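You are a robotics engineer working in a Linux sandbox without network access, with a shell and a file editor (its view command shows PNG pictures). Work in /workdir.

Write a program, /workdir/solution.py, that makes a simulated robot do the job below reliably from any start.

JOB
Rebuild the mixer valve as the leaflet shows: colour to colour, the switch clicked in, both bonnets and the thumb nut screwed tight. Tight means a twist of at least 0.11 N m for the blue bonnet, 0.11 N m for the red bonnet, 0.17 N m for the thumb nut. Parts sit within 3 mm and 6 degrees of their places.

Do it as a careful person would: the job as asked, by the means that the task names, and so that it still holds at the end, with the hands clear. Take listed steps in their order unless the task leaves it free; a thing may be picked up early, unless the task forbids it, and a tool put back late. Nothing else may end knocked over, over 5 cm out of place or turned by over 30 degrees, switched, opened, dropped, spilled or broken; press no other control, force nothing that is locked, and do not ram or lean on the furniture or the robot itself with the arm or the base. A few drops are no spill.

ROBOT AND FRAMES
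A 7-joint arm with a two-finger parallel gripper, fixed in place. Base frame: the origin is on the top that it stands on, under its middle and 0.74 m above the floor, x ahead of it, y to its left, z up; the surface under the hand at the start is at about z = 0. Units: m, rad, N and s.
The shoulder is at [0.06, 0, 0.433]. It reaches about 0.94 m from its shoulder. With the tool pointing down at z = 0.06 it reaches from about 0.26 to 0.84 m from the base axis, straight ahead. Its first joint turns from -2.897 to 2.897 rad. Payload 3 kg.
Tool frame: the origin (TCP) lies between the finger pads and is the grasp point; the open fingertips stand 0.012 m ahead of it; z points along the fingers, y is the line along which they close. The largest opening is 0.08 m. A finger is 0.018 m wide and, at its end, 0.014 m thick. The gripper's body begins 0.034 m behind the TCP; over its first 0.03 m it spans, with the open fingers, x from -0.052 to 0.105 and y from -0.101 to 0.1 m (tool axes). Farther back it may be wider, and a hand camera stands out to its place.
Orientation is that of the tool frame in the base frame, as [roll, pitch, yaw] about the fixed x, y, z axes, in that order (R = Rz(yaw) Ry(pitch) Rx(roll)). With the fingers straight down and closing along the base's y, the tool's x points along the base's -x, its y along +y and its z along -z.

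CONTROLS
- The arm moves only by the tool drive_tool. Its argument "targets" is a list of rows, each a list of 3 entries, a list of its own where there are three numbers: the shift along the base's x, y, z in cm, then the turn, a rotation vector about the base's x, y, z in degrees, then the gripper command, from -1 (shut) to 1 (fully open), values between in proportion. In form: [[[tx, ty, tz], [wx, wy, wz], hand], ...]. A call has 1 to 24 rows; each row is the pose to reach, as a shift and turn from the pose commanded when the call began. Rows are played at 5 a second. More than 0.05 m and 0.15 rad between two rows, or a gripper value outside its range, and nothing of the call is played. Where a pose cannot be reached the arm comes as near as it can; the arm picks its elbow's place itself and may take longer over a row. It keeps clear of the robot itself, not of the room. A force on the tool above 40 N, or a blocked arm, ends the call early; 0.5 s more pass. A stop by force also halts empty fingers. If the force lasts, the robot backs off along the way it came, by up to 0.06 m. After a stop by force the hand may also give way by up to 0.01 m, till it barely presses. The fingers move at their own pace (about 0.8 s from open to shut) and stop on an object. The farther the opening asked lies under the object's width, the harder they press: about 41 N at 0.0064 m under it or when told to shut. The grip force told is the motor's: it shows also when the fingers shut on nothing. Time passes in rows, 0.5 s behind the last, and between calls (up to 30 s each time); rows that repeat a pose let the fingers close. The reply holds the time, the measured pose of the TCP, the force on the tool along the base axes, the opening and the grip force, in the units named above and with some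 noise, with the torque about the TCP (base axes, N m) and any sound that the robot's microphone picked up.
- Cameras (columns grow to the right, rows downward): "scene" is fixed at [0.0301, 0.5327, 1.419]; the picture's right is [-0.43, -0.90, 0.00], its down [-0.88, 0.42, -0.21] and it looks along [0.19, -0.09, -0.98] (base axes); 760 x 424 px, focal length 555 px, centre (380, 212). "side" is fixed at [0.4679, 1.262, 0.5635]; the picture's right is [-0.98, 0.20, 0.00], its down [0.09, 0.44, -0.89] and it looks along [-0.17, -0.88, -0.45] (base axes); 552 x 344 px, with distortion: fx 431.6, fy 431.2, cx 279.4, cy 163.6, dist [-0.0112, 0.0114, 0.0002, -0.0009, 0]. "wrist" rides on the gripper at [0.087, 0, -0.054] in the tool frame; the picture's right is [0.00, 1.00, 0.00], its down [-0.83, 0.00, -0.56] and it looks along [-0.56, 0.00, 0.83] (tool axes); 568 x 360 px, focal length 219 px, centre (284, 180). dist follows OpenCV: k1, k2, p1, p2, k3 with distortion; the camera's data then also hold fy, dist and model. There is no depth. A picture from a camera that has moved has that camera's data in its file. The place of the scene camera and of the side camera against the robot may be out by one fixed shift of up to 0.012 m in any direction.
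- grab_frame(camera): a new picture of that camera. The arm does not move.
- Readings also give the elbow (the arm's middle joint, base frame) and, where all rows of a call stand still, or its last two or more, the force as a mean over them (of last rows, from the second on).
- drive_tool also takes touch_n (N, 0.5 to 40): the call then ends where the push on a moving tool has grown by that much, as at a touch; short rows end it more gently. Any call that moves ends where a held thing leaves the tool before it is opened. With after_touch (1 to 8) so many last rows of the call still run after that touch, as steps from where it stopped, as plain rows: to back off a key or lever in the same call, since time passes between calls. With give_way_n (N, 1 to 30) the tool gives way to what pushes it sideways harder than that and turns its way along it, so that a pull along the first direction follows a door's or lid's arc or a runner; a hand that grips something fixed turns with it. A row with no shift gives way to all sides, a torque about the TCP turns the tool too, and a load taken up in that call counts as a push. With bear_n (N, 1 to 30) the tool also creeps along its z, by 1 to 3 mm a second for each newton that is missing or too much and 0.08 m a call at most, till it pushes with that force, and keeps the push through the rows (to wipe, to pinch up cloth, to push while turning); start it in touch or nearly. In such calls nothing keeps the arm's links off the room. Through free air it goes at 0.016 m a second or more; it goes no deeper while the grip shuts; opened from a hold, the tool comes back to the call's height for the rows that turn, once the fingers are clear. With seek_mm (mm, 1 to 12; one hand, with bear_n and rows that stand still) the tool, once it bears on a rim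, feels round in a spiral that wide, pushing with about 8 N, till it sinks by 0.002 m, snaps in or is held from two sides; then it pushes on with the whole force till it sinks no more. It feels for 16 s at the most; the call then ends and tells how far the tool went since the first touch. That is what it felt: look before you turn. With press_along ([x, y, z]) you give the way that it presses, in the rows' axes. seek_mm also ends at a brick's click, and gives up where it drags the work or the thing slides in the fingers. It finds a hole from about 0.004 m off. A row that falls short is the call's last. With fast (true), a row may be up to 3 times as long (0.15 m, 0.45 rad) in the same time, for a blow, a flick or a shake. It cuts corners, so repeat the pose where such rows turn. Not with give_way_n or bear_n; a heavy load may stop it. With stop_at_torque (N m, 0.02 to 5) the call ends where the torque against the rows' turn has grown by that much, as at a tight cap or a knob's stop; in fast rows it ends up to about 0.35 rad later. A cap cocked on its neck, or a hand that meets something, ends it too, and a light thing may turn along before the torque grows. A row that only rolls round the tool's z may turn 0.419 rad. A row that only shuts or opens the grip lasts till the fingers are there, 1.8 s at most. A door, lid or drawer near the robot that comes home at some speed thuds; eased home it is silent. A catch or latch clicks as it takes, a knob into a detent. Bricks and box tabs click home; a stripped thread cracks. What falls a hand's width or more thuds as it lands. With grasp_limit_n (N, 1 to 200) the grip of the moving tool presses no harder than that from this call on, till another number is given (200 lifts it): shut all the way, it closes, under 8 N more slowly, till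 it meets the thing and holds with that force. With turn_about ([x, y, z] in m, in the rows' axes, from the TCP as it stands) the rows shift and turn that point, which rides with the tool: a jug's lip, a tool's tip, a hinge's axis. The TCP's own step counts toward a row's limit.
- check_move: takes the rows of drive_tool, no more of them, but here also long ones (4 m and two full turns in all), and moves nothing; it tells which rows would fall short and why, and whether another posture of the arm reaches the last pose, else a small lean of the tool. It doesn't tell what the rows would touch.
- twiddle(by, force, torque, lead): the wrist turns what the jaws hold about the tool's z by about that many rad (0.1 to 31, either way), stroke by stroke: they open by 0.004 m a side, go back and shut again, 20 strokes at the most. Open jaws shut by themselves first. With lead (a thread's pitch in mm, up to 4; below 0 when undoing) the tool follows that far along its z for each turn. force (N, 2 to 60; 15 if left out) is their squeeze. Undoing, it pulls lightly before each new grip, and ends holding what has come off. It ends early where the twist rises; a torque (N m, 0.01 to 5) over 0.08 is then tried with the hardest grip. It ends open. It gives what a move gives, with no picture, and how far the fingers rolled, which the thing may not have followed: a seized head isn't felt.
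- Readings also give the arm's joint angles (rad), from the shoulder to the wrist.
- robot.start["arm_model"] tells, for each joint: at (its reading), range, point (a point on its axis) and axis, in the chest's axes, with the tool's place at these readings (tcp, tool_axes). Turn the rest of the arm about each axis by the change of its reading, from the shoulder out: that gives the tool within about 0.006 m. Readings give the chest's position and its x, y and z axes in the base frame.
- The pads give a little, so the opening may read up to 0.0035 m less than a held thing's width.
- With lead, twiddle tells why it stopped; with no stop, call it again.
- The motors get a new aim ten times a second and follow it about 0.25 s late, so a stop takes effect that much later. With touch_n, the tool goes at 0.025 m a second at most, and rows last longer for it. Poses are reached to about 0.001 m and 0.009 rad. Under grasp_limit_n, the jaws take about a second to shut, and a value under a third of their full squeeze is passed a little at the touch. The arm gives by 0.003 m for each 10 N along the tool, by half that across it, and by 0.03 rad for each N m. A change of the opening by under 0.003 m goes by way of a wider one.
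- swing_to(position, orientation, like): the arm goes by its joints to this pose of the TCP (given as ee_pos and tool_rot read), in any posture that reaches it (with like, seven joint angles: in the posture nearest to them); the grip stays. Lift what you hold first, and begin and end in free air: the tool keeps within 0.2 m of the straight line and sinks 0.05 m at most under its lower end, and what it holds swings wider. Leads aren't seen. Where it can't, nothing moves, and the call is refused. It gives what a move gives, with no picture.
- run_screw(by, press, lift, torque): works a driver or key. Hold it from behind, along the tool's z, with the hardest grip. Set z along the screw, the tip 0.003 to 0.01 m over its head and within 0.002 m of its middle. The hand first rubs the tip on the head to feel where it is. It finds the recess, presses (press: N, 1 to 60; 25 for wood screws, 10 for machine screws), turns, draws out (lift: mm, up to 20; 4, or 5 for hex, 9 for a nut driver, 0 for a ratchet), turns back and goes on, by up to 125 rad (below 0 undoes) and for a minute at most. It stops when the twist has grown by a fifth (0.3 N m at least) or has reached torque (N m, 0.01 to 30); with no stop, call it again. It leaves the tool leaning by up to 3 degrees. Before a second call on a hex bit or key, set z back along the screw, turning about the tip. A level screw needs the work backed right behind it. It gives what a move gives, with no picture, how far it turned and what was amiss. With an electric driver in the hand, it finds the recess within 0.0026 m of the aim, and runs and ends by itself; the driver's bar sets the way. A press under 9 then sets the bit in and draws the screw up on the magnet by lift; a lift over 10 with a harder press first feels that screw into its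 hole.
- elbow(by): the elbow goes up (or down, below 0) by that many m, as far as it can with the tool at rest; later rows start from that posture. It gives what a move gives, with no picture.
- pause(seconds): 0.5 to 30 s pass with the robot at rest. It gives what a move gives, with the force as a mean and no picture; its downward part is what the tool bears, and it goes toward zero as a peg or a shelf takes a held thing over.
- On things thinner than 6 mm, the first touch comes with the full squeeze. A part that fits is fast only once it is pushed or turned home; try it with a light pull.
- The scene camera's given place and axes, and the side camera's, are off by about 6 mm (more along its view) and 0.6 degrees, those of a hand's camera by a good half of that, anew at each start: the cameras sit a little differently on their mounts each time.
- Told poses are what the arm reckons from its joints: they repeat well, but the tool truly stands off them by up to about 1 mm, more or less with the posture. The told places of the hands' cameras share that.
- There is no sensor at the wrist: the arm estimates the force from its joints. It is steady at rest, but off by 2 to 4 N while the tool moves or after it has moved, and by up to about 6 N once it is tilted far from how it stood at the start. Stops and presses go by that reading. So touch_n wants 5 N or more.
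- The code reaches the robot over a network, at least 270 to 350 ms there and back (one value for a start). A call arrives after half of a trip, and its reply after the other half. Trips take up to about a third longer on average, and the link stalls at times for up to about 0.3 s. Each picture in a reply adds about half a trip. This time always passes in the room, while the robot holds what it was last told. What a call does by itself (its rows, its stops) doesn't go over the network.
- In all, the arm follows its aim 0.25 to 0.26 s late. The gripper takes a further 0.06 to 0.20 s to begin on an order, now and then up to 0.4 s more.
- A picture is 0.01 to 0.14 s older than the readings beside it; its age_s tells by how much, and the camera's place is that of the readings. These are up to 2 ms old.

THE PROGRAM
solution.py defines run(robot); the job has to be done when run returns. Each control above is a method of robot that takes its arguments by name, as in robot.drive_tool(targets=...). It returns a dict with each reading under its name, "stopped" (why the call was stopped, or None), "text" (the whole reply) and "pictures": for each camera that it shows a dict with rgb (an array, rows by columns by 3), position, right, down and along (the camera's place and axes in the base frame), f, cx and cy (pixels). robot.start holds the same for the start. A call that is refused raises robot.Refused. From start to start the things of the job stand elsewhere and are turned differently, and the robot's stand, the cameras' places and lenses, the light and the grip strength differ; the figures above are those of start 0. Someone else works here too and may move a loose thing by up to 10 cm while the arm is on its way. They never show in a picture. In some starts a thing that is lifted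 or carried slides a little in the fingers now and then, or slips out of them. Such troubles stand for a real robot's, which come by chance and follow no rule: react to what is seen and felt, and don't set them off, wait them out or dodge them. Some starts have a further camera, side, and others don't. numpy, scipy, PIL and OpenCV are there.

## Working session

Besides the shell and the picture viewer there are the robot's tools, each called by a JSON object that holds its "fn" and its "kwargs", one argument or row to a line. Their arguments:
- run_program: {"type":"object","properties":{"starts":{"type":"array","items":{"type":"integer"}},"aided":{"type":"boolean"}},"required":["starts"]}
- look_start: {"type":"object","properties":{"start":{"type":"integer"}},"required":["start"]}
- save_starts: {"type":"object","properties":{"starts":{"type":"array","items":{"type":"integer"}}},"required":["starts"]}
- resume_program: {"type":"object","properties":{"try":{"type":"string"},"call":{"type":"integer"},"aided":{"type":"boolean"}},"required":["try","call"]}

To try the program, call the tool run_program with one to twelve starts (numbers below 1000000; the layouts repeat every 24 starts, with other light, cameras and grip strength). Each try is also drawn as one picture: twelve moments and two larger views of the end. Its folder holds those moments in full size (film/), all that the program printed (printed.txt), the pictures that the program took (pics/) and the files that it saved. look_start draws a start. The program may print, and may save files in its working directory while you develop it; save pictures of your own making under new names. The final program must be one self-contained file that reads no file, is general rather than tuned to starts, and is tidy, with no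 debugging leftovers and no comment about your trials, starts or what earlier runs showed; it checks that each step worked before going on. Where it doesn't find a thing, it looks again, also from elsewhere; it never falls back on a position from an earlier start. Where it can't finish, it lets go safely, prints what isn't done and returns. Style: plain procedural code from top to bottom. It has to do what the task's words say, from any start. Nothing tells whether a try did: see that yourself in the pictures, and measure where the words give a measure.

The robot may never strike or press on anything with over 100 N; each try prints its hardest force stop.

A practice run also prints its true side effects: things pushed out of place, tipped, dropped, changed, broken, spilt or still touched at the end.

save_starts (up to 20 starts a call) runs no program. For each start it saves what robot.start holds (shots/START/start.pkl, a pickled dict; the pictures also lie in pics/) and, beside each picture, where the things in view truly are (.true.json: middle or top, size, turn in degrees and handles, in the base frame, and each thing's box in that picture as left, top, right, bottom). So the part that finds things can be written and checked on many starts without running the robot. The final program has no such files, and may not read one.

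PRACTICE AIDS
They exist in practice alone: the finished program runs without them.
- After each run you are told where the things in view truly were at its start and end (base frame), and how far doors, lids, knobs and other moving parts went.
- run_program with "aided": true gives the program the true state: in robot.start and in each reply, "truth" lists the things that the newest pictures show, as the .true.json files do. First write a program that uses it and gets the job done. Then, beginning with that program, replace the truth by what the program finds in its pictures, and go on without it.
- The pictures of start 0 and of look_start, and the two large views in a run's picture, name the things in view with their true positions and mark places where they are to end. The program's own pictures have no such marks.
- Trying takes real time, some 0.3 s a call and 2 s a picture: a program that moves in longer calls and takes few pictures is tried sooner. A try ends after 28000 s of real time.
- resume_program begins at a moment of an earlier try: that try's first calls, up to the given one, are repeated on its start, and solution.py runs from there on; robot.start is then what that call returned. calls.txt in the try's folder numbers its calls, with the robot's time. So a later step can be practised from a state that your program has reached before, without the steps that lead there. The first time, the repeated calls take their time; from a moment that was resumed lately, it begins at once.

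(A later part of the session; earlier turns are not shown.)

{"fn": "run_program", "kwargs": {
  "starts": [97,98,99,100,101,102,103,104,105,106],
  "aided": false
}}

```text
start 97: the program ran to its end; ended at 1337 s after 526 calls; force stops 0; side effects: none; picture: runs/040_start97/film.png
truly, at the start (base frame, m): ceramic sleeve middle [0.675, -0.418, 0.015], turned 167.0 degrees; white piston middle [0.731, -0.357, 0.009], turned 116.0 degrees; flow spring middle [0.692, -0.363, 0.009], turned 175.0 degrees; steel core middle [0.652, -0.448, 0.015], turned 115.0 degrees; brass tube middle [0.809, -0.401, 0.019], turned 124.0 degrees; blue coil middle [0.455, -0.446, 0.016], turned 162.0 degrees; ceramic sleeve middle [0.58, -0.139, 0.015], turned 106.0 degrees; white piston middle [0.325, -0.152, 0.009], turned 108.0 degrees; flow spring middle [0.264, -0.048, 0.009], turned 169.0 degrees; steel core middle [0.336, -0.068, 0.015], turned 124.0 degrees; brass tube middle [0.423, -0.089, 0.019], turned 102.0 degrees; red coil middle [0.464, -0.193, 0.016], turned 162.0 degrees; steel yoke middle [0.607, -0.492, 0.009], turned 117.0 degrees; cola tile middle [0.193, -0.072, 0.014], turned 109.0 degrees; blue bonnet middle [0.654, -0.254, 0.02], turned 99.0 degrees; red bonnet middle [0.381, -0.175, 0.02], turned 104.0 degrees
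truly, at the end (base frame, m): ceramic sleeve middle [0.523, -0.279, 0.105], turned -143.0 degrees; white piston middle [0.523, -0.279, 0.099], turned -175.0 degrees; flow spring middle [0.469, -0.284, 0.117], turned 130.0 degrees; steel core middle [0.454, -0.352, 0.105], turned 40.0 degrees; brass tube middle [0.454, -0.352, 0.117], turned -131.0 degrees; blue coil middle [0.455, -0.353, 0.114], turned 177.0 degrees; ceramic sleeve middle [0.469, -0.284, 0.105], turned 60.0 degrees; white piston middle [0.468, -0.284, 0.099], turned 64.0 degrees; flow spring middle [0.523, -0.278, 0.117], turned 122.0 degrees; steel core middle [0.427, -0.324, 0.105], turned 81.0 degrees; brass tube middle [0.427, -0.324, 0.117], turned 87.0 degrees; red coil middle [0.427, -0.325, 0.114], turned 146.0 degrees; steel yoke middle [0.441, -0.338, 0.126], turned 135.0 degrees; cola tile middle [0.534, -0.244, 0.104], turned -45.0 degrees; blue bonnet middle [0.523, -0.279, 0.113], turned 118.0 degrees; red bonnet middle [0.469, -0.285, 0.113], turned -176.0 degrees
Trouble: the piston was not between the fingers
The valve is rebuilt.

start 98: the program ran to its end; ended at 1282 s after 525 calls; force stops 0; side effects: none; picture: runs/040_start98/film.png
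truly, at the start (base frame, m): ceramic sleeve middle [0.678, 0.286, 0.015], turned 156.0 degrees; white piston middle [0.669, 0.249, 0.009], turned -141.0 degrees; flow spring middle [0.715, 0.267, 0.009], turned 156.0 degrees; steel core middle [0.606, 0.325, 0.015], turned 142.0 degrees; brass tube middle [0.795, 0.257, 0.019], turned -168.0 degrees; blue coil middle [0.649, 0.134, 0.016], turned -163.0 degrees; ceramic sleeve middle [0.295, 0.164, 0.015], turned -168.0 degrees; white piston middle [0.203, 0.187, 0.009], turned -161.0 degrees; flow spring middle [0.146, 0.286, 0.009], turned -153.0 degrees; steel core middle [0.307, 0.219, 0.015], turned -157.0 degrees; brass tube middle [0.203, 0.236, 0.019], turned -151.0 degrees; red coil middle [0.447, 0.189, 0.016], turned 164.0 degrees; steel yoke middle [0.756, 0.122, 0.009], turned 169.0 degrees; cola tile middle [0.298, 0.019, 0.014], turned 149.0 degrees; blue bonnet middle [0.594, 0.267, 0.02], turned -165.0 degrees; red bonnet middle [0.487, 0.338, 0.02], turned -173.0 degrees
truly, at the end (base frame, m): ceramic sleeve middle [0.483, 0.179, 0.105], turned -174.0 degrees; white piston middle [0.483, 0.18, 0.099], turned -141.0 degrees; flow spring middle [0.516, 0.222, 0.117], turned -142.0 degrees; steel core middle [0.481, 0.122, 0.105], turned 82.0 degrees; brass tube middle [0.48, 0.122, 0.117], turned -138.0 degrees; blue coil middle [0.519, 0.122, 0.114], turned -164.0 degrees; ceramic sleeve middle [0.517, 0.222, 0.105], turned -140.0 degrees; white piston middle [0.517, 0.222, 0.099], turned 141.0 degrees; flow spring middle [0.483, 0.18, 0.117], turned 119.0 degrees; steel core middle [0.52, 0.122, 0.105], turned 142.0 degrees; brass tube middle [0.519, 0.122, 0.117], turned 118.0 degrees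; red coil middle [0.48, 0.122, 0.114], turned 95.0 degrees; steel yoke middle [0.5, 0.122, 0.126], turned -180.0 degrees; cola tile middle [0.499, 0.255, 0.104], turned -180.0 degrees; blue bonnet middle [0.517, 0.222, 0.113], turned -71.0 degrees; red bonnet middle [0.483, 0.18, 0.113], turned -47.0 degrees
Trouble: the red coil is no longer where it was
The valve is rebuilt.

start 99: the program ran to its end; ended at 1265 s after 528 calls; force stops 0; side effects: none; picture: runs/040_start99/film.png
truly, at the start (base frame, m): ceramic sleeve middle [0.692, 0.142, 0.015], turned -146.0 degrees; white piston middle [0.648, 0.164, 0.009], turned -172.0 degrees; flow spring middle [0.812, 0.093, 0.009], turned -143.0 degrees; steel core middle [0.714, 0.234, 0.015], turned 166.0 degrees; brass tube middle [0.738, 0.049, 0.019], turned 172.0 degrees; blue coil middle [0.69, -0.001, 0.016], turned 177.0 degrees; ceramic sleeve middle [0.432, 0.188, 0.015], turned 160.0 degrees; white piston middle [0.288, 0.141, 0.009], turned -171.0 degrees; flow spring middle [0.205, 0.248, 0.009], turned 153.0 degrees; steel core middle [0.313, -0.003, 0.015], turned -158.0 degrees; brass tube middle [0.176, 0.062, 0.019], turned -144.0 degrees; red coil middle [0.41, 0.137, 0.016], turned -150.0 degrees; steel yoke middle [0.747, -0.081, 0.009], turned 169.0 degrees; cola tile middle [0.275, -0.043, 0.014], turned 150.0 degrees; blue bonnet middle [0.652, 0.085, 0.02], turned -165.0 degrees; red bonnet middle [0.318, 0.094, 0.02], turned 149.0 degrees
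truly, at the end (base frame, m): ceramic sleeve middle [0.517, 0.122, 0.105], turned -146.0 degrees; white piston middle [0.484, 0.079, 0.099], turned 161.0 degrees; flow spring middle [0.516, 0.122, 0.117], turned -143.0 degrees; steel core middle [0.48, 0.022, 0.105], turned 81.0 degrees; brass tube middle [0.481, 0.022, 0.117], turned 114.0 degrees; blue coil middle [0.52, 0.022, 0.114], turned 147.0 degrees; ceramic sleeve middle [0.483, 0.079, 0.105], turned 131.0 degrees; white piston middle [0.517, 0.122, 0.099], turned 129.0 degrees; flow spring middle [0.484, 0.08, 0.117], turned 118.0 degrees; steel core middle [0.52, 0.022, 0.105], turned -155.0 degrees; brass tube middle [0.52, 0.022, 0.117], turned -83.0 degrees; red coil middle [0.481, 0.022, 0.114], turned -90.0 degrees; steel yoke middle [0.5, 0.022, 0.126], turned -180.0 degrees; cola tile middle [0.499, 0.155, 0.104], turned 0.0 degrees; blue bonnet middle [0.517, 0.122, 0.113], turned -129.0 degrees; red bonnet middle [0.483, 0.08, 0.113], turned 91.0 degrees
The valve is rebuilt.

start 100: the program ran to its end; ended at 1279 s after 518 calls; force stops 0; side effects: none; picture: runs/040_start100/film.png
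truly, at the start (base frame, m): ceramic sleeve middle [0.506, 0.17, 0.015], turned -179.0 degrees; white piston middle [0.614, 0.341, 0.009], turned 171.0 degrees; flow spring middle [0.744, 0.283, 0.009], turned 163.0 degrees; steel core middle [0.555, 0.25, 0.015], turned -146.0 degrees; brass tube middle [0.707, 0.335, 0.019], turned -160.0 degrees; blue coil middle [0.525, 0.091, 0.016], turned 148.0 degrees; ceramic sleeve middle [0.312, 0.323, 0.015], turned -173.0 degrees; white piston middle [0.232, 0.257, 0.009], turned 168.0 degrees; flow spring middle [0.077, 0.317, 0.009], turned 158.0 degrees; steel core middle [0.158, 0.068, 0.015], turned 161.0 degrees; brass tube middle [0.216, 0.297, 0.019], turned 178.0 degrees; red coil middle [0.319, 0.207, 0.016], turned 172.0 degrees; steel yoke middle [0.659, 0.123, 0.009], turned -157.0 degrees; cola tile middle [0.215, 0.215, 0.014], turned -157.0 degrees; blue bonnet middle [0.458, 0.298, 0.02], turned 146.0 degrees; red bonnet middle [0.359, 0.295, 0.02], turned -170.0 degrees
truly, at the end (base frame, m): ceramic sleeve middle [0.383, 0.18, 0.105], turned 151.0 degrees; white piston middle [0.383, 0.18, 0.099], turned 174.0 degrees; flow spring middle [0.417, 0.222, 0.117], turned 168.0 degrees; steel core middle [0.38, 0.122, 0.105], turned -24.0 degrees; brass tube middle [0.419, 0.122, 0.117], turned -101.0 degrees; blue coil middle [0.419, 0.122, 0.114], turned 149.0 degrees; ceramic sleeve middle [0.417, 0.223, 0.105], turned -174.0 degrees; white piston middle [0.416, 0.222, 0.099], turned 111.0 degrees; flow spring middle [0.383, 0.18, 0.117], turned 128.0 degrees; brass tube middle [0.38, 0.122, 0.117], turned 118.0 degrees; red coil middle [0.381, 0.123, 0.114], turned 172.0 degrees; steel yoke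 middle [0.4, 0.122, 0.126], turned 180.0 degrees; cola tile middle [0.4, 0.255, 0.104], turned 0.0 degrees; blue bonnet middle [0.417, 0.222, 0.113], turned 149.0 degrees; red bonnet middle [0.383, 0.18, 0.113], turned 135.0 degrees; thumb nut middle [0.4, 0.122, 0.142], turned -97.0 degrees
The valve is rebuilt.

start 101: the program ran to its end; ended at 1372 s after 552 calls; force stops 0; side effects: none; picture: runs/040_start101/film.png
truly, at the start (base frame, m): ceramic sleeve middle [0.529, -0.307, 0.015], turned 105.0 degrees; white piston middle [0.529, -0.36, 0.009], turned 116.0 degrees; flow spring middle [0.586, -0.357, 0.009], turned 117.0 degrees; steel core middle [0.546, -0.44, 0.015], turned 149.0 degrees; brass tube middle [0.464, -0.53, 0.019], turned 154.0 degrees; blue coil middle [0.431, -0.373, 0.016], turned 139.0 degrees; ceramic sleeve middle [0.393, -0.234, 0.015], turned 170.0 degrees; white piston middle [0.319, -0.102, 0.009], turned 100.0 degrees; flow spring middle [0.197, -0.158, 0.009], turned 163.0 degrees; steel core middle [0.219, -0.119, 0.015], turned 148.0 degrees; brass tube middle [0.197, -0.049, 0.019], turned 133.0 degrees; red coil middle [0.284, -0.315, 0.016], turned 143.0 degrees; steel yoke middle [0.518, -0.519, 0.009], turned 142.0 degrees; cola tile middle [0.073, -0.266, 0.014], turned 101.0 degrees; blue bonnet middle [0.401, -0.446, 0.02], turned 168.0 degrees; red bonnet middle [0.31, -0.248, 0.02], turned 156.0 degrees
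truly, at the end (base frame, m): ceramic sleeve middle [0.363, -0.321, 0.105], turned 151.0 degrees; white piston middle [0.363, -0.321, 0.099], turned 65.0 degrees; flow spring middle [0.363, -0.32, 0.117], turned 133.0 degrees; steel core middle [0.321, -0.36, 0.105], turned 135.0 degrees; brass tube middle [0.32, -0.359, 0.117], turned -161.0 degrees; blue coil middle [0.348, -0.387, 0.114], turned 154.0 degrees; ceramic sleeve middle [0.416, -0.314, 0.105], turned 155.0 degrees; white piston middle [0.416, -0.315, 0.099], turned 112.0 degrees; flow spring middle [0.416, -0.314, 0.117], turned 177.0 degrees; steel core middle [0.347, -0.387, 0.105], turned -76.0 degrees; brass tube middle [0.348, -0.387, 0.117], turned 58.0 degrees; red coil middle [0.32, -0.359, 0.114], turned -141.0 degrees; steel yoke middle [0.334, -0.374, 0.126], turned 135.0 degrees; cola tile middle [0.428, -0.28, 0.104], turned -45.0 degrees; blue bonnet middle [0.417, -0.314, 0.113], turned 156.0 degrees; red bonnet middle [0.363, -0.32, 0.113], turned -153.0 degrees
The valve is rebuilt.

start 102: the program ran to its end; ended at 1232 s after 506 calls; force stops 0; side effects: none; picture: runs/040_start102/film.png
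truly, at the start (base frame, m): ceramic sleeve middle [0.549, 0.202, 0.015], turned -153.0 degrees; white piston middle [0.624, 0.017, 0.009], turned 173.0 degrees; flow spring middle [0.698, 0.149, 0.009], turned 170.0 degrees; steel core middle [0.7, 0.092, 0.015], turned -154.0 degrees; brass tube middle [0.768, 0.038, 0.019], turned 173.0 degrees; blue coil middle [0.608, -0.045, 0.016], turned -156.0 degrees; ceramic sleeve middle [0.325, 0.168, 0.015], turned -146.0 degrees; white piston middle [0.347, 0.096, 0.009], turned -156.0 degrees; flow spring middle [0.304, 0.205, 0.009], turned -172.0 degrees; steel core middle [0.382, 0.124, 0.015], turned 166.0 degrees; brass tube middle [0.316, -0.022, 0.019], turned 164.0 degrees; red coil middle [0.409, 0.026, 0.016], turned -148.0 degrees; steel yoke middle [0.763, -0.015, 0.009], turned 158.0 degrees; cola tile middle [0.17, -0.059, 0.014], turned -158.0 degrees; blue bonnet middle [0.559, 0.143, 0.02], turned -179.0 degrees; red bonnet middle [0.428, 0.105, 0.02], turned -169.0 degrees
truly, at the end (base frame, m): ceramic sleeve middle [0.484, 0.03, 0.105], turned 177.0 degrees; white piston middle [0.484, 0.03, 0.099], turned -157.0 degrees; flow spring middle [0.484, 0.03, 0.117], turned -160.0 degrees; steel core middle [0.481, -0.028, 0.105], turned 144.0 degrees; brass tube middle [0.48, -0.028, 0.117], turned 113.0 degrees; blue coil middle [0.519, -0.028, 0.114], turned -123.0 degrees; ceramic sleeve middle [0.517, 0.071, 0.105], turned -147.0 degrees; white piston middle [0.517, 0.072, 0.099], turned 170.0 degrees; flow spring middle [0.516, 0.072, 0.117], turned 158.0 degrees; steel core middle [0.519, -0.028, 0.105], turned 166.0 degrees; brass tube middle [0.519, -0.028, 0.117], turned -15.0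 degrees; red coil middle [0.48, -0.028, 0.114], turned 62.0 degrees; steel yoke middle [0.501, -0.027, 0.126], turned -180.0 degrees; cola tile middle [0.5, 0.105, 0.104], turned 1.0 degrees; blue bonnet middle [0.517, 0.072, 0.113], turned 157.0 degrees; red bonnet middle [0.483, 0.03, 0.113], turned 166.0 degrees
The valve is rebuilt.

start 103: the program ran to its end; ended at 1171 s after 475 calls; force stops 0; side effects: none; picture: runs/040_start103/film.png
truly, at the start (base frame, m): ceramic sleeve middle [0.644, 0.248, 0.015], turned 176.0 degrees; white piston middle [0.701, 0.252, 0.009], turned 145.0 degrees; flow spring middle [0.78, 0.2, 0.009], turned 180.0 degrees; steel core middle [0.649, 0.155, 0.015], turned 158.0 degrees; brass tube middle [0.795, 0.095, 0.019], turned 178.0 degrees; blue coil middle [0.719, 0.012, 0.016], turned -173.0 degrees; ceramic sleeve middle [0.479, 0.12, 0.015], turned 145.0 degrees; white piston middle [0.425, 0.283, 0.009], turned 153.0 degrees; flow spring middle [0.263, 0.226, 0.009], turned -174.0 degrees; steel core middle [0.45, 0.232, 0.015], turned -157.0 degrees; brass tube middle [0.338, 0.209, 0.019], turned 171.0 degrees; red coil middle [0.389, 0.04, 0.016], turned 162.0 degrees; steel yoke middle [0.77, -0.052, 0.009], turned 175.0 degrees; cola tile middle [0.362, 0.126, 0.014], turned -178.0 degrees; blue bonnet middle [0.735, 0.19, 0.02], turned 151.0 degrees; red bonnet middle [0.525, 0.276, 0.02], turned -171.0 degrees
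truly, at the end (base frame, m): ceramic sleeve middle [0.533, 0.13, 0.105], turned -155.0 degrees; white piston middle [0.567, 0.173, 0.099], turned 115.0 degrees; flow spring middle [0.567, 0.172, 0.117], turned -150.0 degrees; brass tube middle [0.569, 0.072, 0.117], turned -121.0 degrees; blue coil middle [0.569, 0.071, 0.114], turned -173.0 degrees; ceramic sleeve middle [0.567, 0.172, 0.105], turned 49.0 degrees; white piston middle [0.533, 0.131, 0.099], turned 118.0 degrees; flow spring middle [0.533, 0.13, 0.117], turned -174.0 degrees; steel core middle [0.53, 0.072, 0.105], turned 172.0 degrees; brass tube middle [0.53, 0.072, 0.117], turned 141.0 degrees; red coil middle [0.531, 0.071, 0.114], turned -108.0 degrees; steel yoke middle [0.551, 0.072, 0.126], turned 180.0 degrees; cola tile middle [0.55, 0.205, 0.104], turned -1.0 degrees; blue bonnet middle [0.567, 0.172, 0.113], turned -142.0 degrees; red bonnet middle [0.533, 0.13, 0.113], turned -44.0 degrees; thumb nut middle [0.55, 0.072, 0.142], turned 164.0 degrees
Trouble: the sleeve is no longer where it was
The valve is rebuilt.

start 104: the program ran to its end; ended at 1321 s after 525 calls; force stops 0; side effects: none; picture: runs/040_start104/film.png
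truly, at the start (base frame, m): ceramic sleeve middle [0.514, 0.206, 0.015], turned 169.0 degrees; white piston middle [0.747, 0.102, 0.009], turned -168.0 degrees; flow spring middle [0.699, 0.098, 0.009], turned -153.0 degrees; steel core middle [0.6, 0.05, 0.015], turned 164.0 degrees; brass tube middle [0.772, 0.062, 0.019], turned -164.0 degrees; blue coil middle [0.612, -0.034, 0.016], turned -171.0 degrees; ceramic sleeve middle [0.355, 0.151, 0.015], turned 157.0 degrees; white piston middle [0.357, 0.031, 0.009], turned 145.0 degrees; flow spring middle [0.27, 0.128, 0.009], turned -172.0 degrees; steel core middle [0.404, 0.139, 0.015], turned -175.0 degrees; brass tube middle [0.284, 0.175, 0.019], turned 168.0 degrees; red coil middle [0.43, 0.036, 0.016], turned 177.0 degrees; steel yoke middle [0.755, -0.002, 0.009], turned 159.0 degrees; cola tile middle [0.209, -0.062, 0.014], turned 153.0 degrees; blue bonnet middle [0.564, 0.105, 0.02], turned 160.0 degrees; red bonnet middle [0.462, 0.152, 0.02], turned 163.0 degrees
truly, at the end (base frame, m): ceramic sleeve middle [0.483, 0.03, 0.105], turned 138.0 degrees; white piston middle [0.483, 0.031, 0.099], turned 132.0 degrees; flow spring middle [0.484, 0.03, 0.117], turned -123.0 degrees; steel core middle [0.481, -0.028, 0.105], turned 166.0 degrees; brass tube middle [0.481, -0.028, 0.117], turned 135.0 degrees; blue coil middle [0.521, -0.028, 0.114], turned -171.0 degrees; ceramic sleeve middle [0.517, 0.072, 0.105], turned 155.0 degrees; white piston middle [0.516, 0.072, 0.099], turned 117.0 degrees; flow spring middle [0.516, 0.072, 0.117], turned 128.0 degrees; steel core middle [0.52, -0.028, 0.105], turned 65.0 degrees; brass tube middle [0.52, -0.028, 0.117], turned 138.0 degrees; red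 coil middle [0.481, -0.029, 0.114], turned 86.0 degrees; steel yoke middle [0.501, -0.027, 0.126], turned -180.0 degrees; cola tile middle [0.499, 0.105, 0.104], turned 0.0 degrees; blue bonnet middle [0.517, 0.072, 0.113], turned -167.0 degrees; red bonnet middle [0.483, 0.03, 0.113], turned 166.0 degrees
The valve is rebuilt.

start 105: the program ran to its end; ended at 1179 s after 491 calls; force stops 0; side effects: none; picture: runs/040_start105/film.png
truly, at the start (base frame, m): ceramic sleeve middle [0.572, 0.237, 0.015], turned -163.0 degrees; white piston middle [0.735, 0.111, 0.009], turned -155.0 degrees; flow spring middle [0.863, 0.126, 0.009], turned 151.0 degrees; steel core middle [0.719, 0.226, 0.015], turned -174.0 degrees; brass tube middle [0.757, 0.243, 0.019], turned -174.0 degrees; blue coil middle [0.524, -0.036, 0.016], turned 177.0 degrees; ceramic sleeve middle [0.315, 0.154, 0.015], turned -148.0 degrees; white piston middle [0.301, 0.205, 0.009], turned 180.0 degrees; flow spring middle [0.225, 0.228, 0.009], turned -177.0 degrees; steel core middle [0.397, 0.073, 0.015], turned -148.0 degrees; brass tube middle [0.198, 0.076, 0.019], turned 175.0 degrees; red coil middle [0.367, -0.039, 0.016], turned -145.0 degrees; steel yoke middle [0.669, -0.044, 0.009], turned 177.0 degrees; cola tile middle [0.193, 0.029, 0.014], turned 171.0 degrees; blue bonnet middle [0.665, 0.125, 0.02], turned 142.0 degrees; red bonnet middle [0.371, 0.121, 0.02], turned 171.0 degrees
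truly, at the end (base frame, m): ceramic sleeve middle [0.483, 0.08, 0.105], turned -132.0 degrees; white piston middle [0.517, 0.122, 0.099], turned -94.0 degrees; flow spring middle [0.517, 0.123, 0.117], turned 151.0 degrees; steel core middle [0.52, 0.022, 0.105], turned -142.0 degrees; brass tube middle [0.481, 0.022, 0.117], turned -142.0 degrees; blue coil middle [0.519, 0.023, 0.114], turned 178.0 degrees; ceramic sleeve middle [0.517, 0.122, 0.105], turned 152.0 degrees; white piston middle [0.483, 0.08, 0.099], turned -180.0 degrees; flow spring middle [0.484, 0.08, 0.117], turned 93.0 degrees; brass tube middle [0.52, 0.023, 0.117], turned -155.0 degrees; red coil middle [0.481, 0.022, 0.114], turned -145.0 degrees; steel yoke middle [0.501, 0.023, 0.126], turned 180.0 degrees; cola tile middle [0.501, 0.155, 0.104], turned 0.0 degrees; blue bonnet middle [0.517, 0.122, 0.113], turned 178.0 degrees; red bonnet middle [0.483, 0.08, 0.113], turned -155.0 degrees; thumb nut middle [0.5, 0.022, 0.142], turned -133.0 degrees
The valve is rebuilt.

start 106: the program ran to its end; ended at 568 s after 260 calls; force stops 0; side effects: valve spring red on the floor; picture: runs/040_start106/film.png
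truly, at the start (base frame, m): ceramic sleeve middle [0.663, 0.125, 0.015], turned 151.0 degrees; white piston middle [0.671, 0.202, 0.009], turned 153.0 degrees; flow spring middle [0.709, 0.225, 0.009], turned 168.0 degrees; steel core middle [0.73, 0.06, 0.015], turned 154.0 degrees; brass tube middle [0.715, 0.183, 0.019], turned 180.0 degrees; blue coil middle [0.59, -0.015, 0.016], turned -150.0 degrees; ceramic sleeve middle [0.448, 0.212, 0.015], turned 161.0 degrees; white piston middle [0.203, 0.011, 0.009], turned 165.0 degrees; flow spring middle [0.211, 0.139, 0.009], turned -151.0 degrees; steel core middle [0.403, 0.038, 0.015], turned -147.0 degrees; brass tube middle [0.308, 0.053, 0.019], turned 170.0 degrees; red coil middle [0.316, -0.003, 0.016], turned -156.0 degrees; steel yoke middle [0.741, -0.046, 0.009], turned 179.0 degrees; cola tile middle [0.186, 0.078, 0.014], turned -141.0 degrees; blue bonnet middle [0.595, 0.103, 0.02], turned 158.0 degrees; red bonnet middle [0.409, -0.04, 0.02], turned 147.0 degrees
truly, at the end (base frame, m): ceramic sleeve middle [0.518, 0.072, 0.105], turned 150.0 degrees; white piston middle [0.483, 0.03, 0.099], turned 153.0 degrees; flow spring middle [0.483, 0.03, 0.117], turned -160.0 degrees; steel core middle [0.73, 0.06, 0.015], turned 154.0 degrees; brass tube middle [0.715, 0.183, 0.019], turned 180.0 degrees; blue coil middle [0.665, 0.018, 0.016], turned -128.0 degrees; ceramic sleeve middle [0.483, 0.03, 0.105], turned 161.0 degrees; flow spring middle [-0.282, 1.383, -0.734], turned -161.0 degrees; steel core middle [0.403, 0.038, 0.015], turned -147.0 degrees; brass tube middle [0.308, 0.053, 0.019], turned 170.0 degrees; red coil middle [0.316, -0.003, 0.016], turned -156.0 degrees; steel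 yoke middle [0.741, -0.046, 0.009], turned 179.0 degrees; cola tile middle [0.186, 0.078, 0.014], turned -141.0 degrees; blue bonnet middle [0.595, 0.103, 0.02], turned 158.0 degrees; red bonnet middle [0.409, -0.04, 0.02], turned 147.0 degrees; thumb nut middle [0.879, 0.042, 0.007], turned -154.0 degrees
Trouble: the spring slipped out of the fingers
Trouble: the spring can't be reached
Trouble: the spring can't be reached
Trouble: the spring can't be reached
Trouble: the spring can't be reached
Trouble: the spring can't be reached
Stopped: one step went wrong again and again
Not done: spring, red bonnet, blue bonnet, core, core, tube, tube, red coil, blue coil, yoke, nut, tile
```

View /workdir/runs/040_start106/film.png

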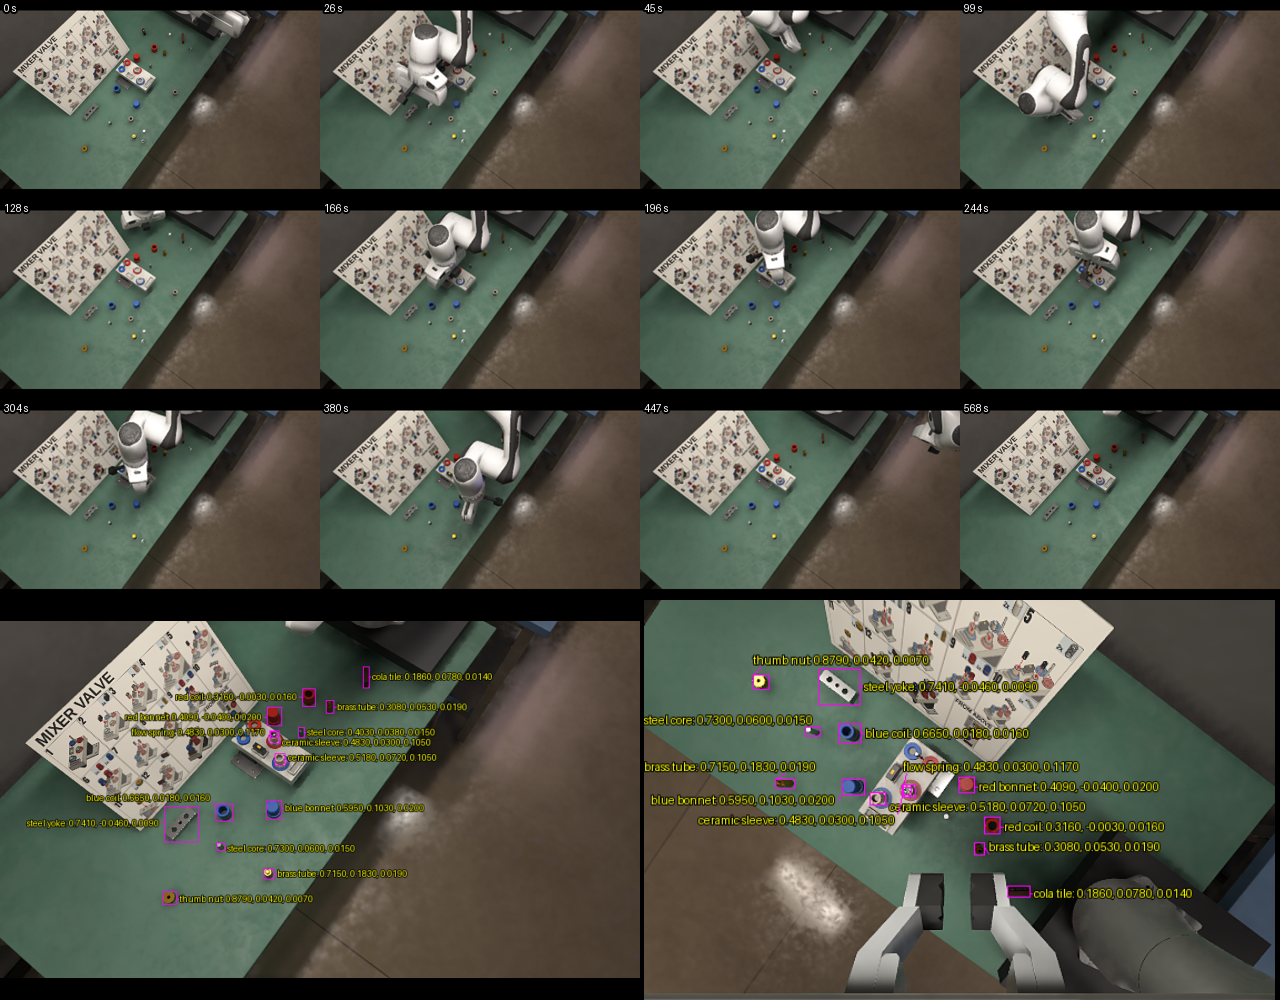

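```bash
cd /workdir && cp solution.py tmp/final_040.py && cp -r src tmp/src_040; ls runs/040_start106 runs/040_start106/pics | head -30; cat runs/040_start106/printed.txt | cut -c1-200; grep -n "" runs/040_start106/calls.txt | sed -n 195,262p | cut -c1-200
```

```text
runs/040_start106:
calls.txt
film
film.png
pics
printed.txt
solution.py

runs/040_start106/pics:
000_scene.json
000_scene.png
000_side.json
000_side.png
000_wrist.json
000_wrist.png
002_wrist.json
002_wrist.png
005_wrist.json
005_wrist.png
007_wrist.json
007_wrist.png
010_wrist.json
010_wrist.png
012_wrist.json
012_wrist.png
015_wrist.json
015_wrist.png
017_wrist.json
017_wrist.png
020_wrist.json
Trouble: the spring slipped out of the fingers
Trouble: the spring can't be reached
Trouble: the spring can't be reached
Trouble: the spring can't be reached
Trouble: the spring can't be reached
Trouble: the spring can't be reached
Stopped: one step went wrong again and again
Not done: spring, red bonnet, blue bonnet, core, core, tube, tube, red coil, blue coil, yoke, nut, tile
195:195 374.3 s grab_frame
196:196 377.3 s swing_to
197:197 377.6 s grab_frame
198:198 379.9 s swing_to
199:199 380.2 s grab_frame
200:200 387.2 s swing_to
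201:201 387.5 s grab_frame
202:202 389.9 s swing_to
203:203 390.3 s grab_frame
204:204 392.4 s swing_to
205:205 392.8 s grab_frame
206:206 396.2 s swing_to
207:207 396.6 s grab_frame
208:208 399.0 s swing_to
209:209 399.4 s grab_frame
210:210 402.4 s swing_to
211:211 402.8 s grab_frame
212:212 405.4 s swing_to
213:213 407.6 s swing_to
214:214 407.9 s grab_frame
215:215 418.5 s swing_to
216:216 418.9 s grab_frame
217:217 420.7 s swing_to
218:218 421.1 s grab_frame
219:219 423.5 s swing_to
220:220 423.8 s grab_frame
221:221 426.8 s swing_to
222:222 427.1 s grab_frame
223:223 429.2 s swing_to
224:224 429.6 s grab_frame
225:225 433.4 s swing_to
226:226 433.7 s grab_frame
227:227 436.2 s swing_to
228:228 436.6 s grab_frame
229:229 439.2 s swing_to
230:230 439.5 s grab_frame
231:231 442.5 s swing_to
232:232 442.8 s grab_frame
233:233 444.7 s swing_to
234:234 445.1 s grab_frame
235:235 446.6 s swing_to
236:236 447.0 s grab_frame
237:237 450.2 s swing_to
238:238 451.9 s swing_to
239:239 452.3 s grab_frame
240:240 454.8 s swing_to
241:241 455.1 s grab_frame
242:242 458.1 s swing_to
243:243 458.4 s grab_frame
244:244 460.9 s swing_to
245:245 461.3 s grab_frame
246:246 486.9 s drive_tool
247:247 487.9 s drive_tool
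248:248 490.8 s drive_tool
249:249 504.5 s drive_tool
250:250 505.6 s drive_tool
251:251 508.4 s drive_tool
252:252 524.2 s drive_tool
253:253 525.3 s drive_tool
254:254 528.2 s drive_tool
255:255 544.3 s drive_tool
256:256 545.3 s drive_tool
257:257 548.2 s drive_tool
258:258 564.1 s drive_tool
259:259 565.2 s drive_tool
260:260 568.0 s drive_tool
```

```bash
cd /workdir && ls runs/040_start97/film; python3 - <<'E'
import glob,cv2,numpy as np,json
tiles=[]
for s in range(97,106):
    f=sorted(glob.glob(f'runs/040_start{s}/pics/*_wrist.png'))[-1]
    im=cv2.imread(f)
    im=im[20:340,94:474]
    im=cv2.resize(im,None,fx=1.15,fy=1.15,interpolation=cv2.INTER_CUBIC)
    cv2.putText(im,str(s),(5,20),0,0.7,(0,255,255),2); tiles.append(im)
cv2.imwrite('tmp/a.png',np.vstack([np.hstack(tiles[k:k+3]) for k in (0,3,6)]))
E
sed -n 160,196p runs/040_start106/calls.txt | tr '\n' ';'
```

```text
00_0s.png
01_38s.png
02_107s.png
03_135s.png
04_187s.png
05_266s.png
06_367s.png
07_561s.png
08_800s.png
09_938s.png
10_1157s.png
11_1337s.png
160 311.9 s grab_frame;161 313.6 s drive_tool;162 315.0 s drive_tool;163 317.6 s swing_to;164 317.9 s grab_frame;165 320.6 s drive_tool;166 322.4 s drive_tool;167 322.7 s grab_frame;168 324.4 s drive_tool;169 324.8 s grab_frame;170 330.9 s drive_tool;171 331.2 s grab_frame;172 333.0 s drive_tool;173 335.6 s drive_tool;174 336.9 s drive_tool;175 338.3 s drive_tool;176 338.7 s grab_frame;177 340.4 s drive_tool;178 343.9 s drive_tool;179 347.7 s swing_to;180 348.0 s grab_frame;181 350.7 s drive_tool;182 352.5 s drive_tool;183 352.9 s grab_frame;184 354.4 s drive_tool;185 354.7 s grab_frame;186 360.8 s drive_tool;187 362.2 s drive_tool;188 363.3 s drive_tool;189 366.2 s drive_tool;190 368.7 s swing_to;191 369.0 s grab_frame;192 371.1 s swing_to;193 371.4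 s grab_frame;194 373.9 s swing_to;195 374.3 s grab_frame;196 377.3 s swing_to;
```

View /workdir/tmp/a.png

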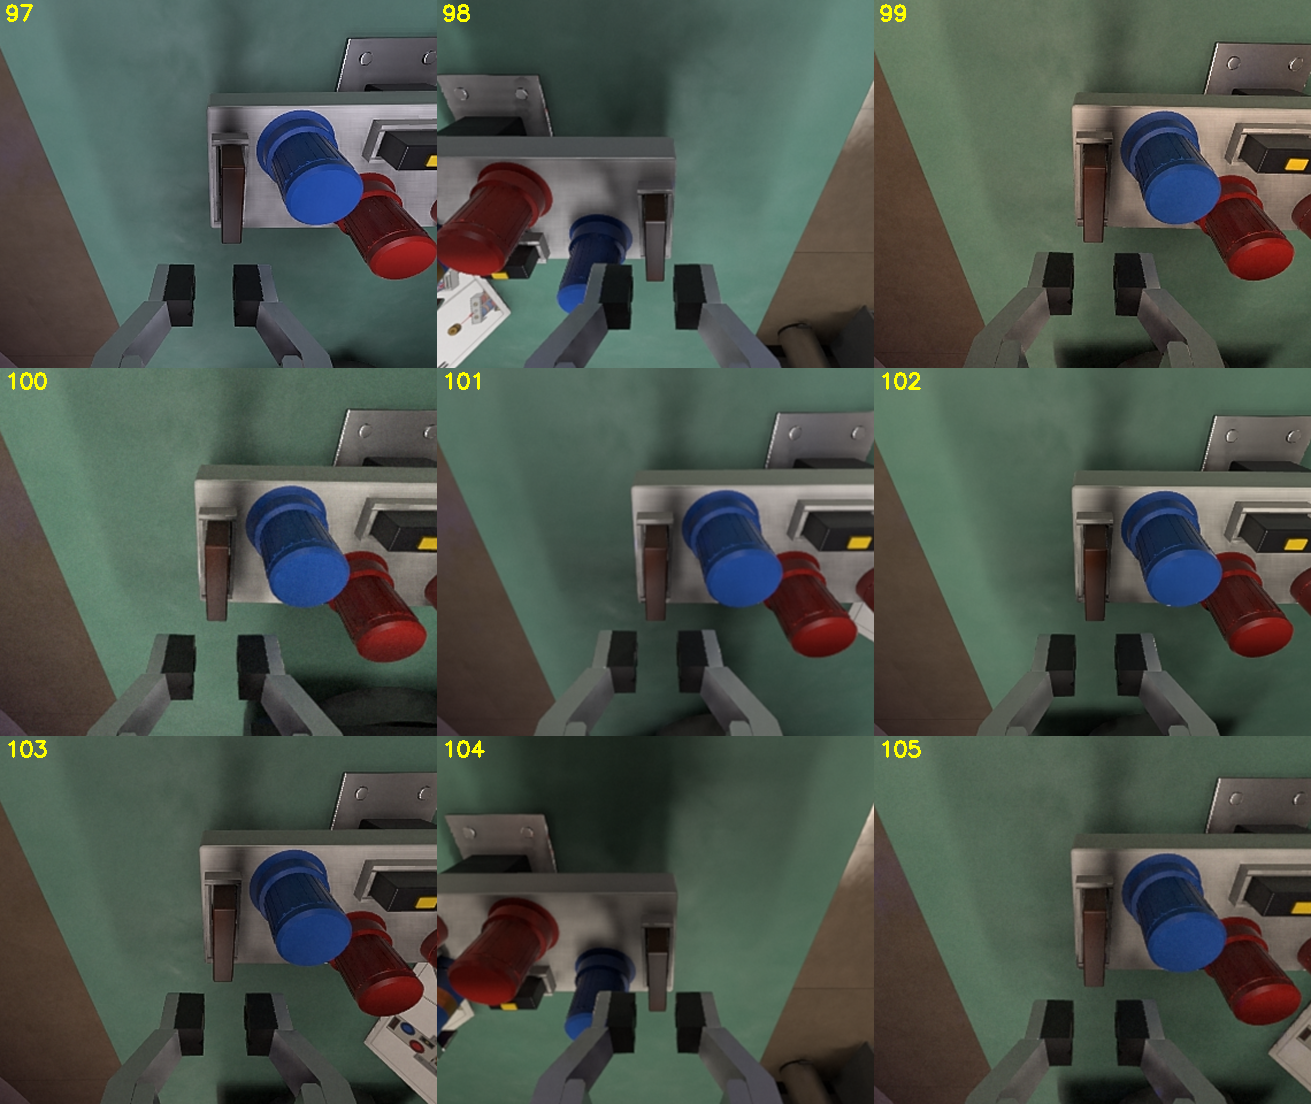

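```bash
cd /workdir && python3 - <<'E'
import glob,cv2,numpy as np,json
tiles=[]
for s in range(97,106):
    f=sorted(glob.glob(f'runs/040_start{s}/pics/*_wrist.png'))
    im=cv2.imread(f'runs/040_start{s}/film.png')[600:1000,640:1280]
    im=cv2.resize(im,None,fx=0.8,fy=0.8,interpolation=cv2.INTER_AREA)
    cv2.putText(im,str(s),(5,20),0,0.7,(0,255,255),2); tiles.append(im)
cv2.imwrite('tmp/a.png',np.vstack([np.hstack(tiles[k:k+3]) for k in (0,3,6)]))
E
```

```text
(no output)
```

View /workdir/tmp/a.png

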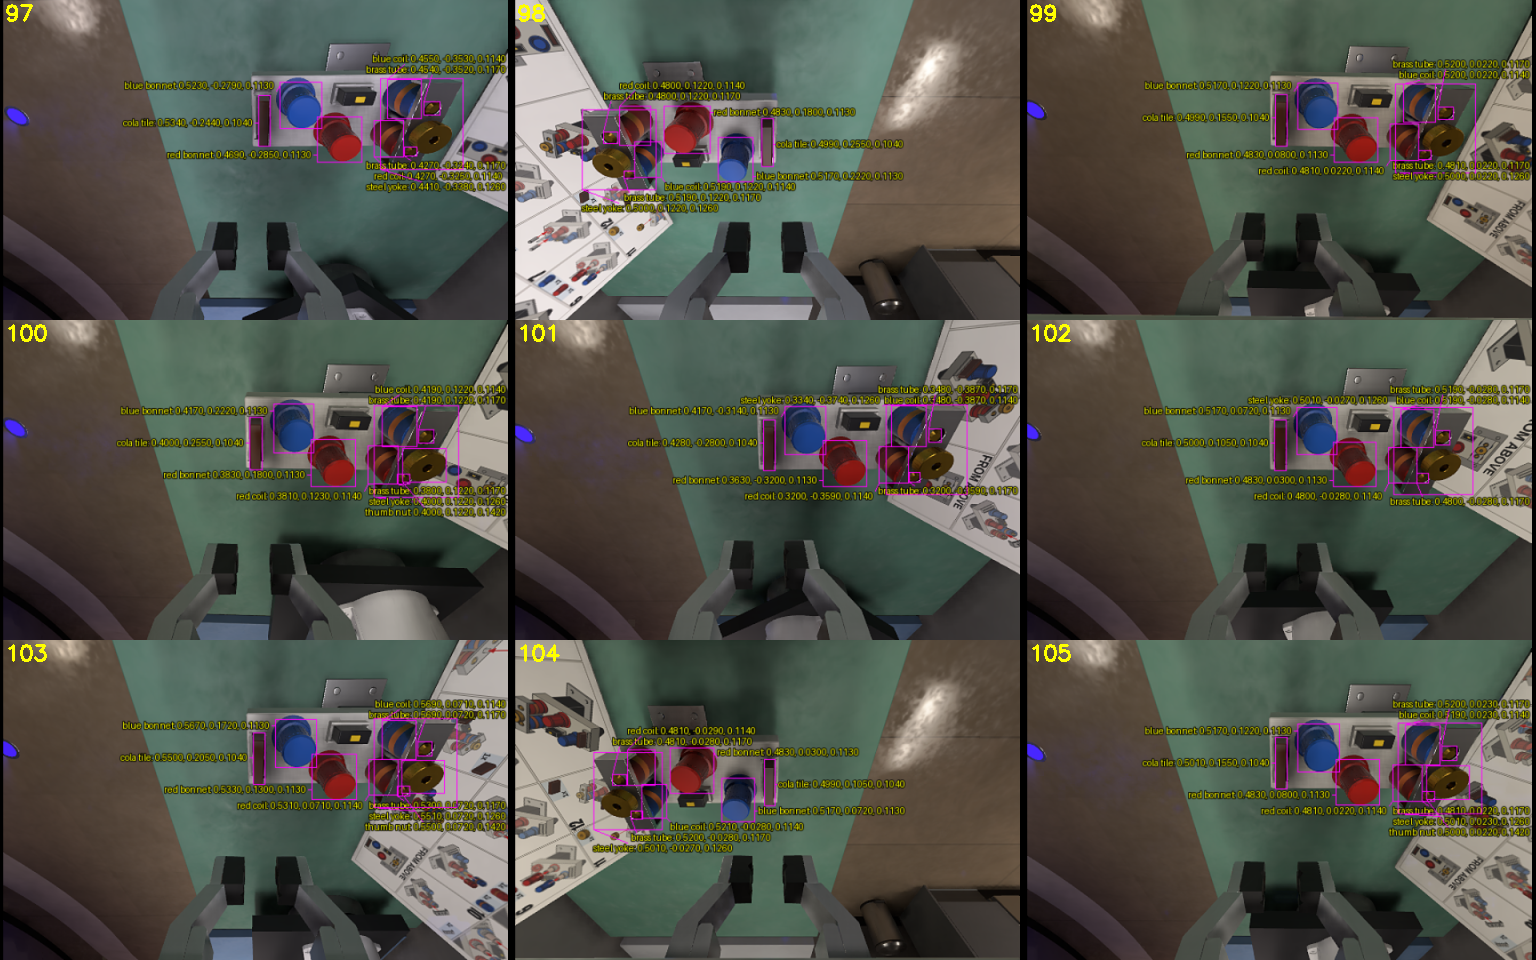

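```bash
cd /workdir && cat tools/devlib.py tools/data.py | head -150; cat tmp/t48.py; cat runs/040_start106/pics/191_wrist.json
```

```text
import sys,time,pickle,os,json
import numpy as np
from rec import Rec,slim
np.set_printoptions(precision=2,suppress=True,linewidth=200,legacy='1.25')
def checkpoint(W,tag,**more):
    d={k:v for k,v in vars(W).items() if k not in('robot','guesses','first_views','valve_views')}; d['view']=slim(W.view); d['reply']={k:v for k,v in W.reply.items() if k!='pictures'}
    if tag=='s': pickle.dump([slim(v) for v in W.first_views],open('first_views.pkl','wb'))
    d['more']=more; d['n']=W.robot.n
    pickle.dump(d,open('ck_%s.pkl'%tag,'wb'))
def resume(W,robot):
    if not os.path.exists('/workdir/tmp/resume.txt'): return None
    d=pickle.load(open(open('/workdir/tmp/resume.txt').read().strip(),'rb'))
    vars(W).update(d); W.first_views=first_views(os.path.dirname(open('/workdir/tmp/resume.txt').read().strip())); W.valve_views=W.first_views[1:7]; W.robot=robot; robot.n=d['n']; return d['more']
def truth_of(robot):
    t=robot.truth[-1]; return t['things'] if isinstance(t,dict) else t or []
def show_truth(W,dev,name):
    inv=np.linalg.inv(W.valve.pose)
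    dev('  truth',[((inv@np.r_[np.array(t['centre'])*1000,1])[:3].round(1),t['tilt']) for t in truth_of(W.robot) if name in t['name'] and t['centre'][2]>0.08])
def first_views(folder):
    sys.path.insert(0,'/workdir'); import solution
    vs=pickle.load(open(folder+'/first_views.pkl','rb'))
    for v in vs: v.rgb=v.rgb.astype(np.float32); v.edges=solution.edge_map(v.rgb,v.grain); v.unknown=np.ones_like(v.rgb[...,0])
    ck=pickle.load(open(folder+'/ck_s.pkl','rb')); keep=dict(vars(solution.W)); vars(solution.W).update(ck); solution.blank_out(vs,ck['loose']); vars(solution.W).update(keep)
    return vs
import sys,pickle,glob,time; sys.path[:0]=['/workdir','/workdir/tools']
import solution as S
from solution import *
np.set_printoptions(precision=2,suppress=True,linewidth=170)
NAMES={'ceramic sleeve':'sleeve','white piston':'piston','flow spring':'spring','steel core':'core','brass tube':'tube','steel yoke':'yoke','cola tile':'tile','thumb nut':'nut'}
def load(path):
    d=pickle.load(open(path,'rb'))
    class R: start=d['start']
    begin(R); W.mount_error=d['mount']; W.valve=make_thing('valve',VALVE,d['valve'])
    old=S.spot_leaflet; S.spot_leaflet=lambda v:(d['leaflet'],1); place_leaflet([]); S.spot_leaflet=old
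    for v in d['cal']+d['views']: v.rgb=v.rgb.astype(np.float32); v.edges=edge_map(v.rgb,v.grain); v.unknown=np.ones_like(v.rgb[...,0])
    W.view=d['views'][-1]; W.bench_tint=bench_tint(d['cal'][0])
    T={}
    for t in d['truth']:
        for x in (t['things'] if isinstance(t,dict) else t or []):
            T[(NAMES.get(x['name'],x['name']),tuple(np.round(np.array(x['centre'])*1000)))]=x
    d['true']=[(k[0],np.array(k[1]),np.radians(x['yaw'])) for k,x in T.items()]
    return d
def files(): return sorted(glob.glob('/workdir/runs/*/survey.pkl'),key=lambda p:int(p.split('start')[1].split('/')[0]))
def bgr(v): return np.ascontiguousarray(v.rgb[...,::-1].clip(0,255).astype(np.uint8))
def crop(v,point,half,size=300,draw=()):
    """zoomed crop about a 3d point, half width in mm; draw: (shape,T) edges"""
    c=project(v,point); depth=carry(inverse(camera_of(v)),point)[2]; k=size/2/(half*v.f/depth)
    M=np.array([[k,0,size/2-k*c[0]],[0,k,size/2-k*c[1]]])
    im=cv2.warpAffine(v.rgb[...,::-1],M,(size,size),flags=cv2.INTER_CUBIC)
    im=(255*(im.clip(0,255)/255)**0.7).astype(np.uint8).copy()
    for shape,T in draw:
        p,_=seen_edges(v,shape,T,[],1.5)
        for u in project(v,p,T): cv2.circle(im,tuple(int(round(a)) for a in M@np.r_[u,1]),1,(255,0,255),-1)
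    return im
def sheet(ims,n,path='/workdir/tmp/a.png'):
    ims=list(ims)+[ims[0]*0]*(-len(ims)%n); cv2.imwrite(path,np.vstack([np.hstack(ims[i:i+n]) for i in range(0,len(ims),n)]))
def view(run,n):
    v=pickle.load(open(glob.glob('/workdir/runs/%s*/views/%03d.pkl'%(run,n))[0],'rb')); W.mount_error=v.mount
    v.raw=v.rgb; v.rgb=cv2.GaussianBlur(v.rgb.astype(np.float32),(0,0),0.5); v.edges=edge_map(v.rgb,v.grain); v.unknown=np.ones_like(v.rgb[...,0]); return v
def state(run,tag):
    vars(W).update(pickle.load(open(glob.glob('/workdir/runs/%s*/ck_%s.pkl'%(run,tag))[0],'rb')))
def tip(v,size=300,half=32,draw=()):
    return crop(v,carry(v.tool,[0,0,18]),half,size,draw)
# offline change search: t48.py newrun oldrun [show]
import sys,os; sys.path.insert(0,'/workdir/tools')
from data import *
import solution, devlib
solution.dev=lambda *a:None
def changed_views(new,old):
    state(new,'c'); m=W.mount_error; W.first_views=devlib.first_views('/workdir/runs/'+old); W.valve_views=W.first_views[1:7]
    vs=[view(new,int(f[:-4])) for f in sorted(os.listdir('runs/%s/views'%new))]; W.mount_error=m
    def again(ch):
        for v in vs:
            if apart(v.tool,ch[0])<5: return v
        raise NoWay()
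    solution.look_from=again; solution.set_fingers=lambda o:None
    views=changes_round_valve(); blank_out(views,W.fitted+W.loose); return views
if __name__=='__main__':
    views=changed_views(sys.argv[1],sys.argv[2]); ims=[]
    for v in views:
        a=crop(v,carry(W.valve.pose,[0,-60,-20]),120,330); rgb=v.rgb; v.rgb=rgb*(0.25+0.75*v.unknown[...,None]); ims.append(crop(v,carry(W.valve.pose,[0,-60,-20]),120,440)); v.rgb=rgb
    sheet(ims,3)
    t=time.time(); print(find_parts(views,valve_cells(),[p.name for p in W.lost],SURE,True),time.time()-t)
    for u,p in sorted(W.guesses,key=lambda g:g[0])[:5]:
        sh=best_views(views,middle_of(p)); print(round(u,1),p.name,carry(inverse(W.valve.pose),middle_of(p)).round(1),p.pose[:3,2],len(sh),'doubt %.1f susp %.1f outline %.2f'%(doubt(sh,p.name,p.pose),suspicion(sh,p.name,p.pose),outline_score(sh,p.shape,p.pose)),np.mean([tint_of(v,p.shape,p.pose) for v in sh],0))
    print('true',[(carry(inverse(W.valve.pose),np.array(t['centre'])*1000).round(1),t['tilt']) for t in {tuple(t['centre']):t for v in views for t in v.truth or []}.values() if W.lost[0].name in t['name']])cat: runs/040_start106/pics/191_wrist.json: No such file or directory
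```

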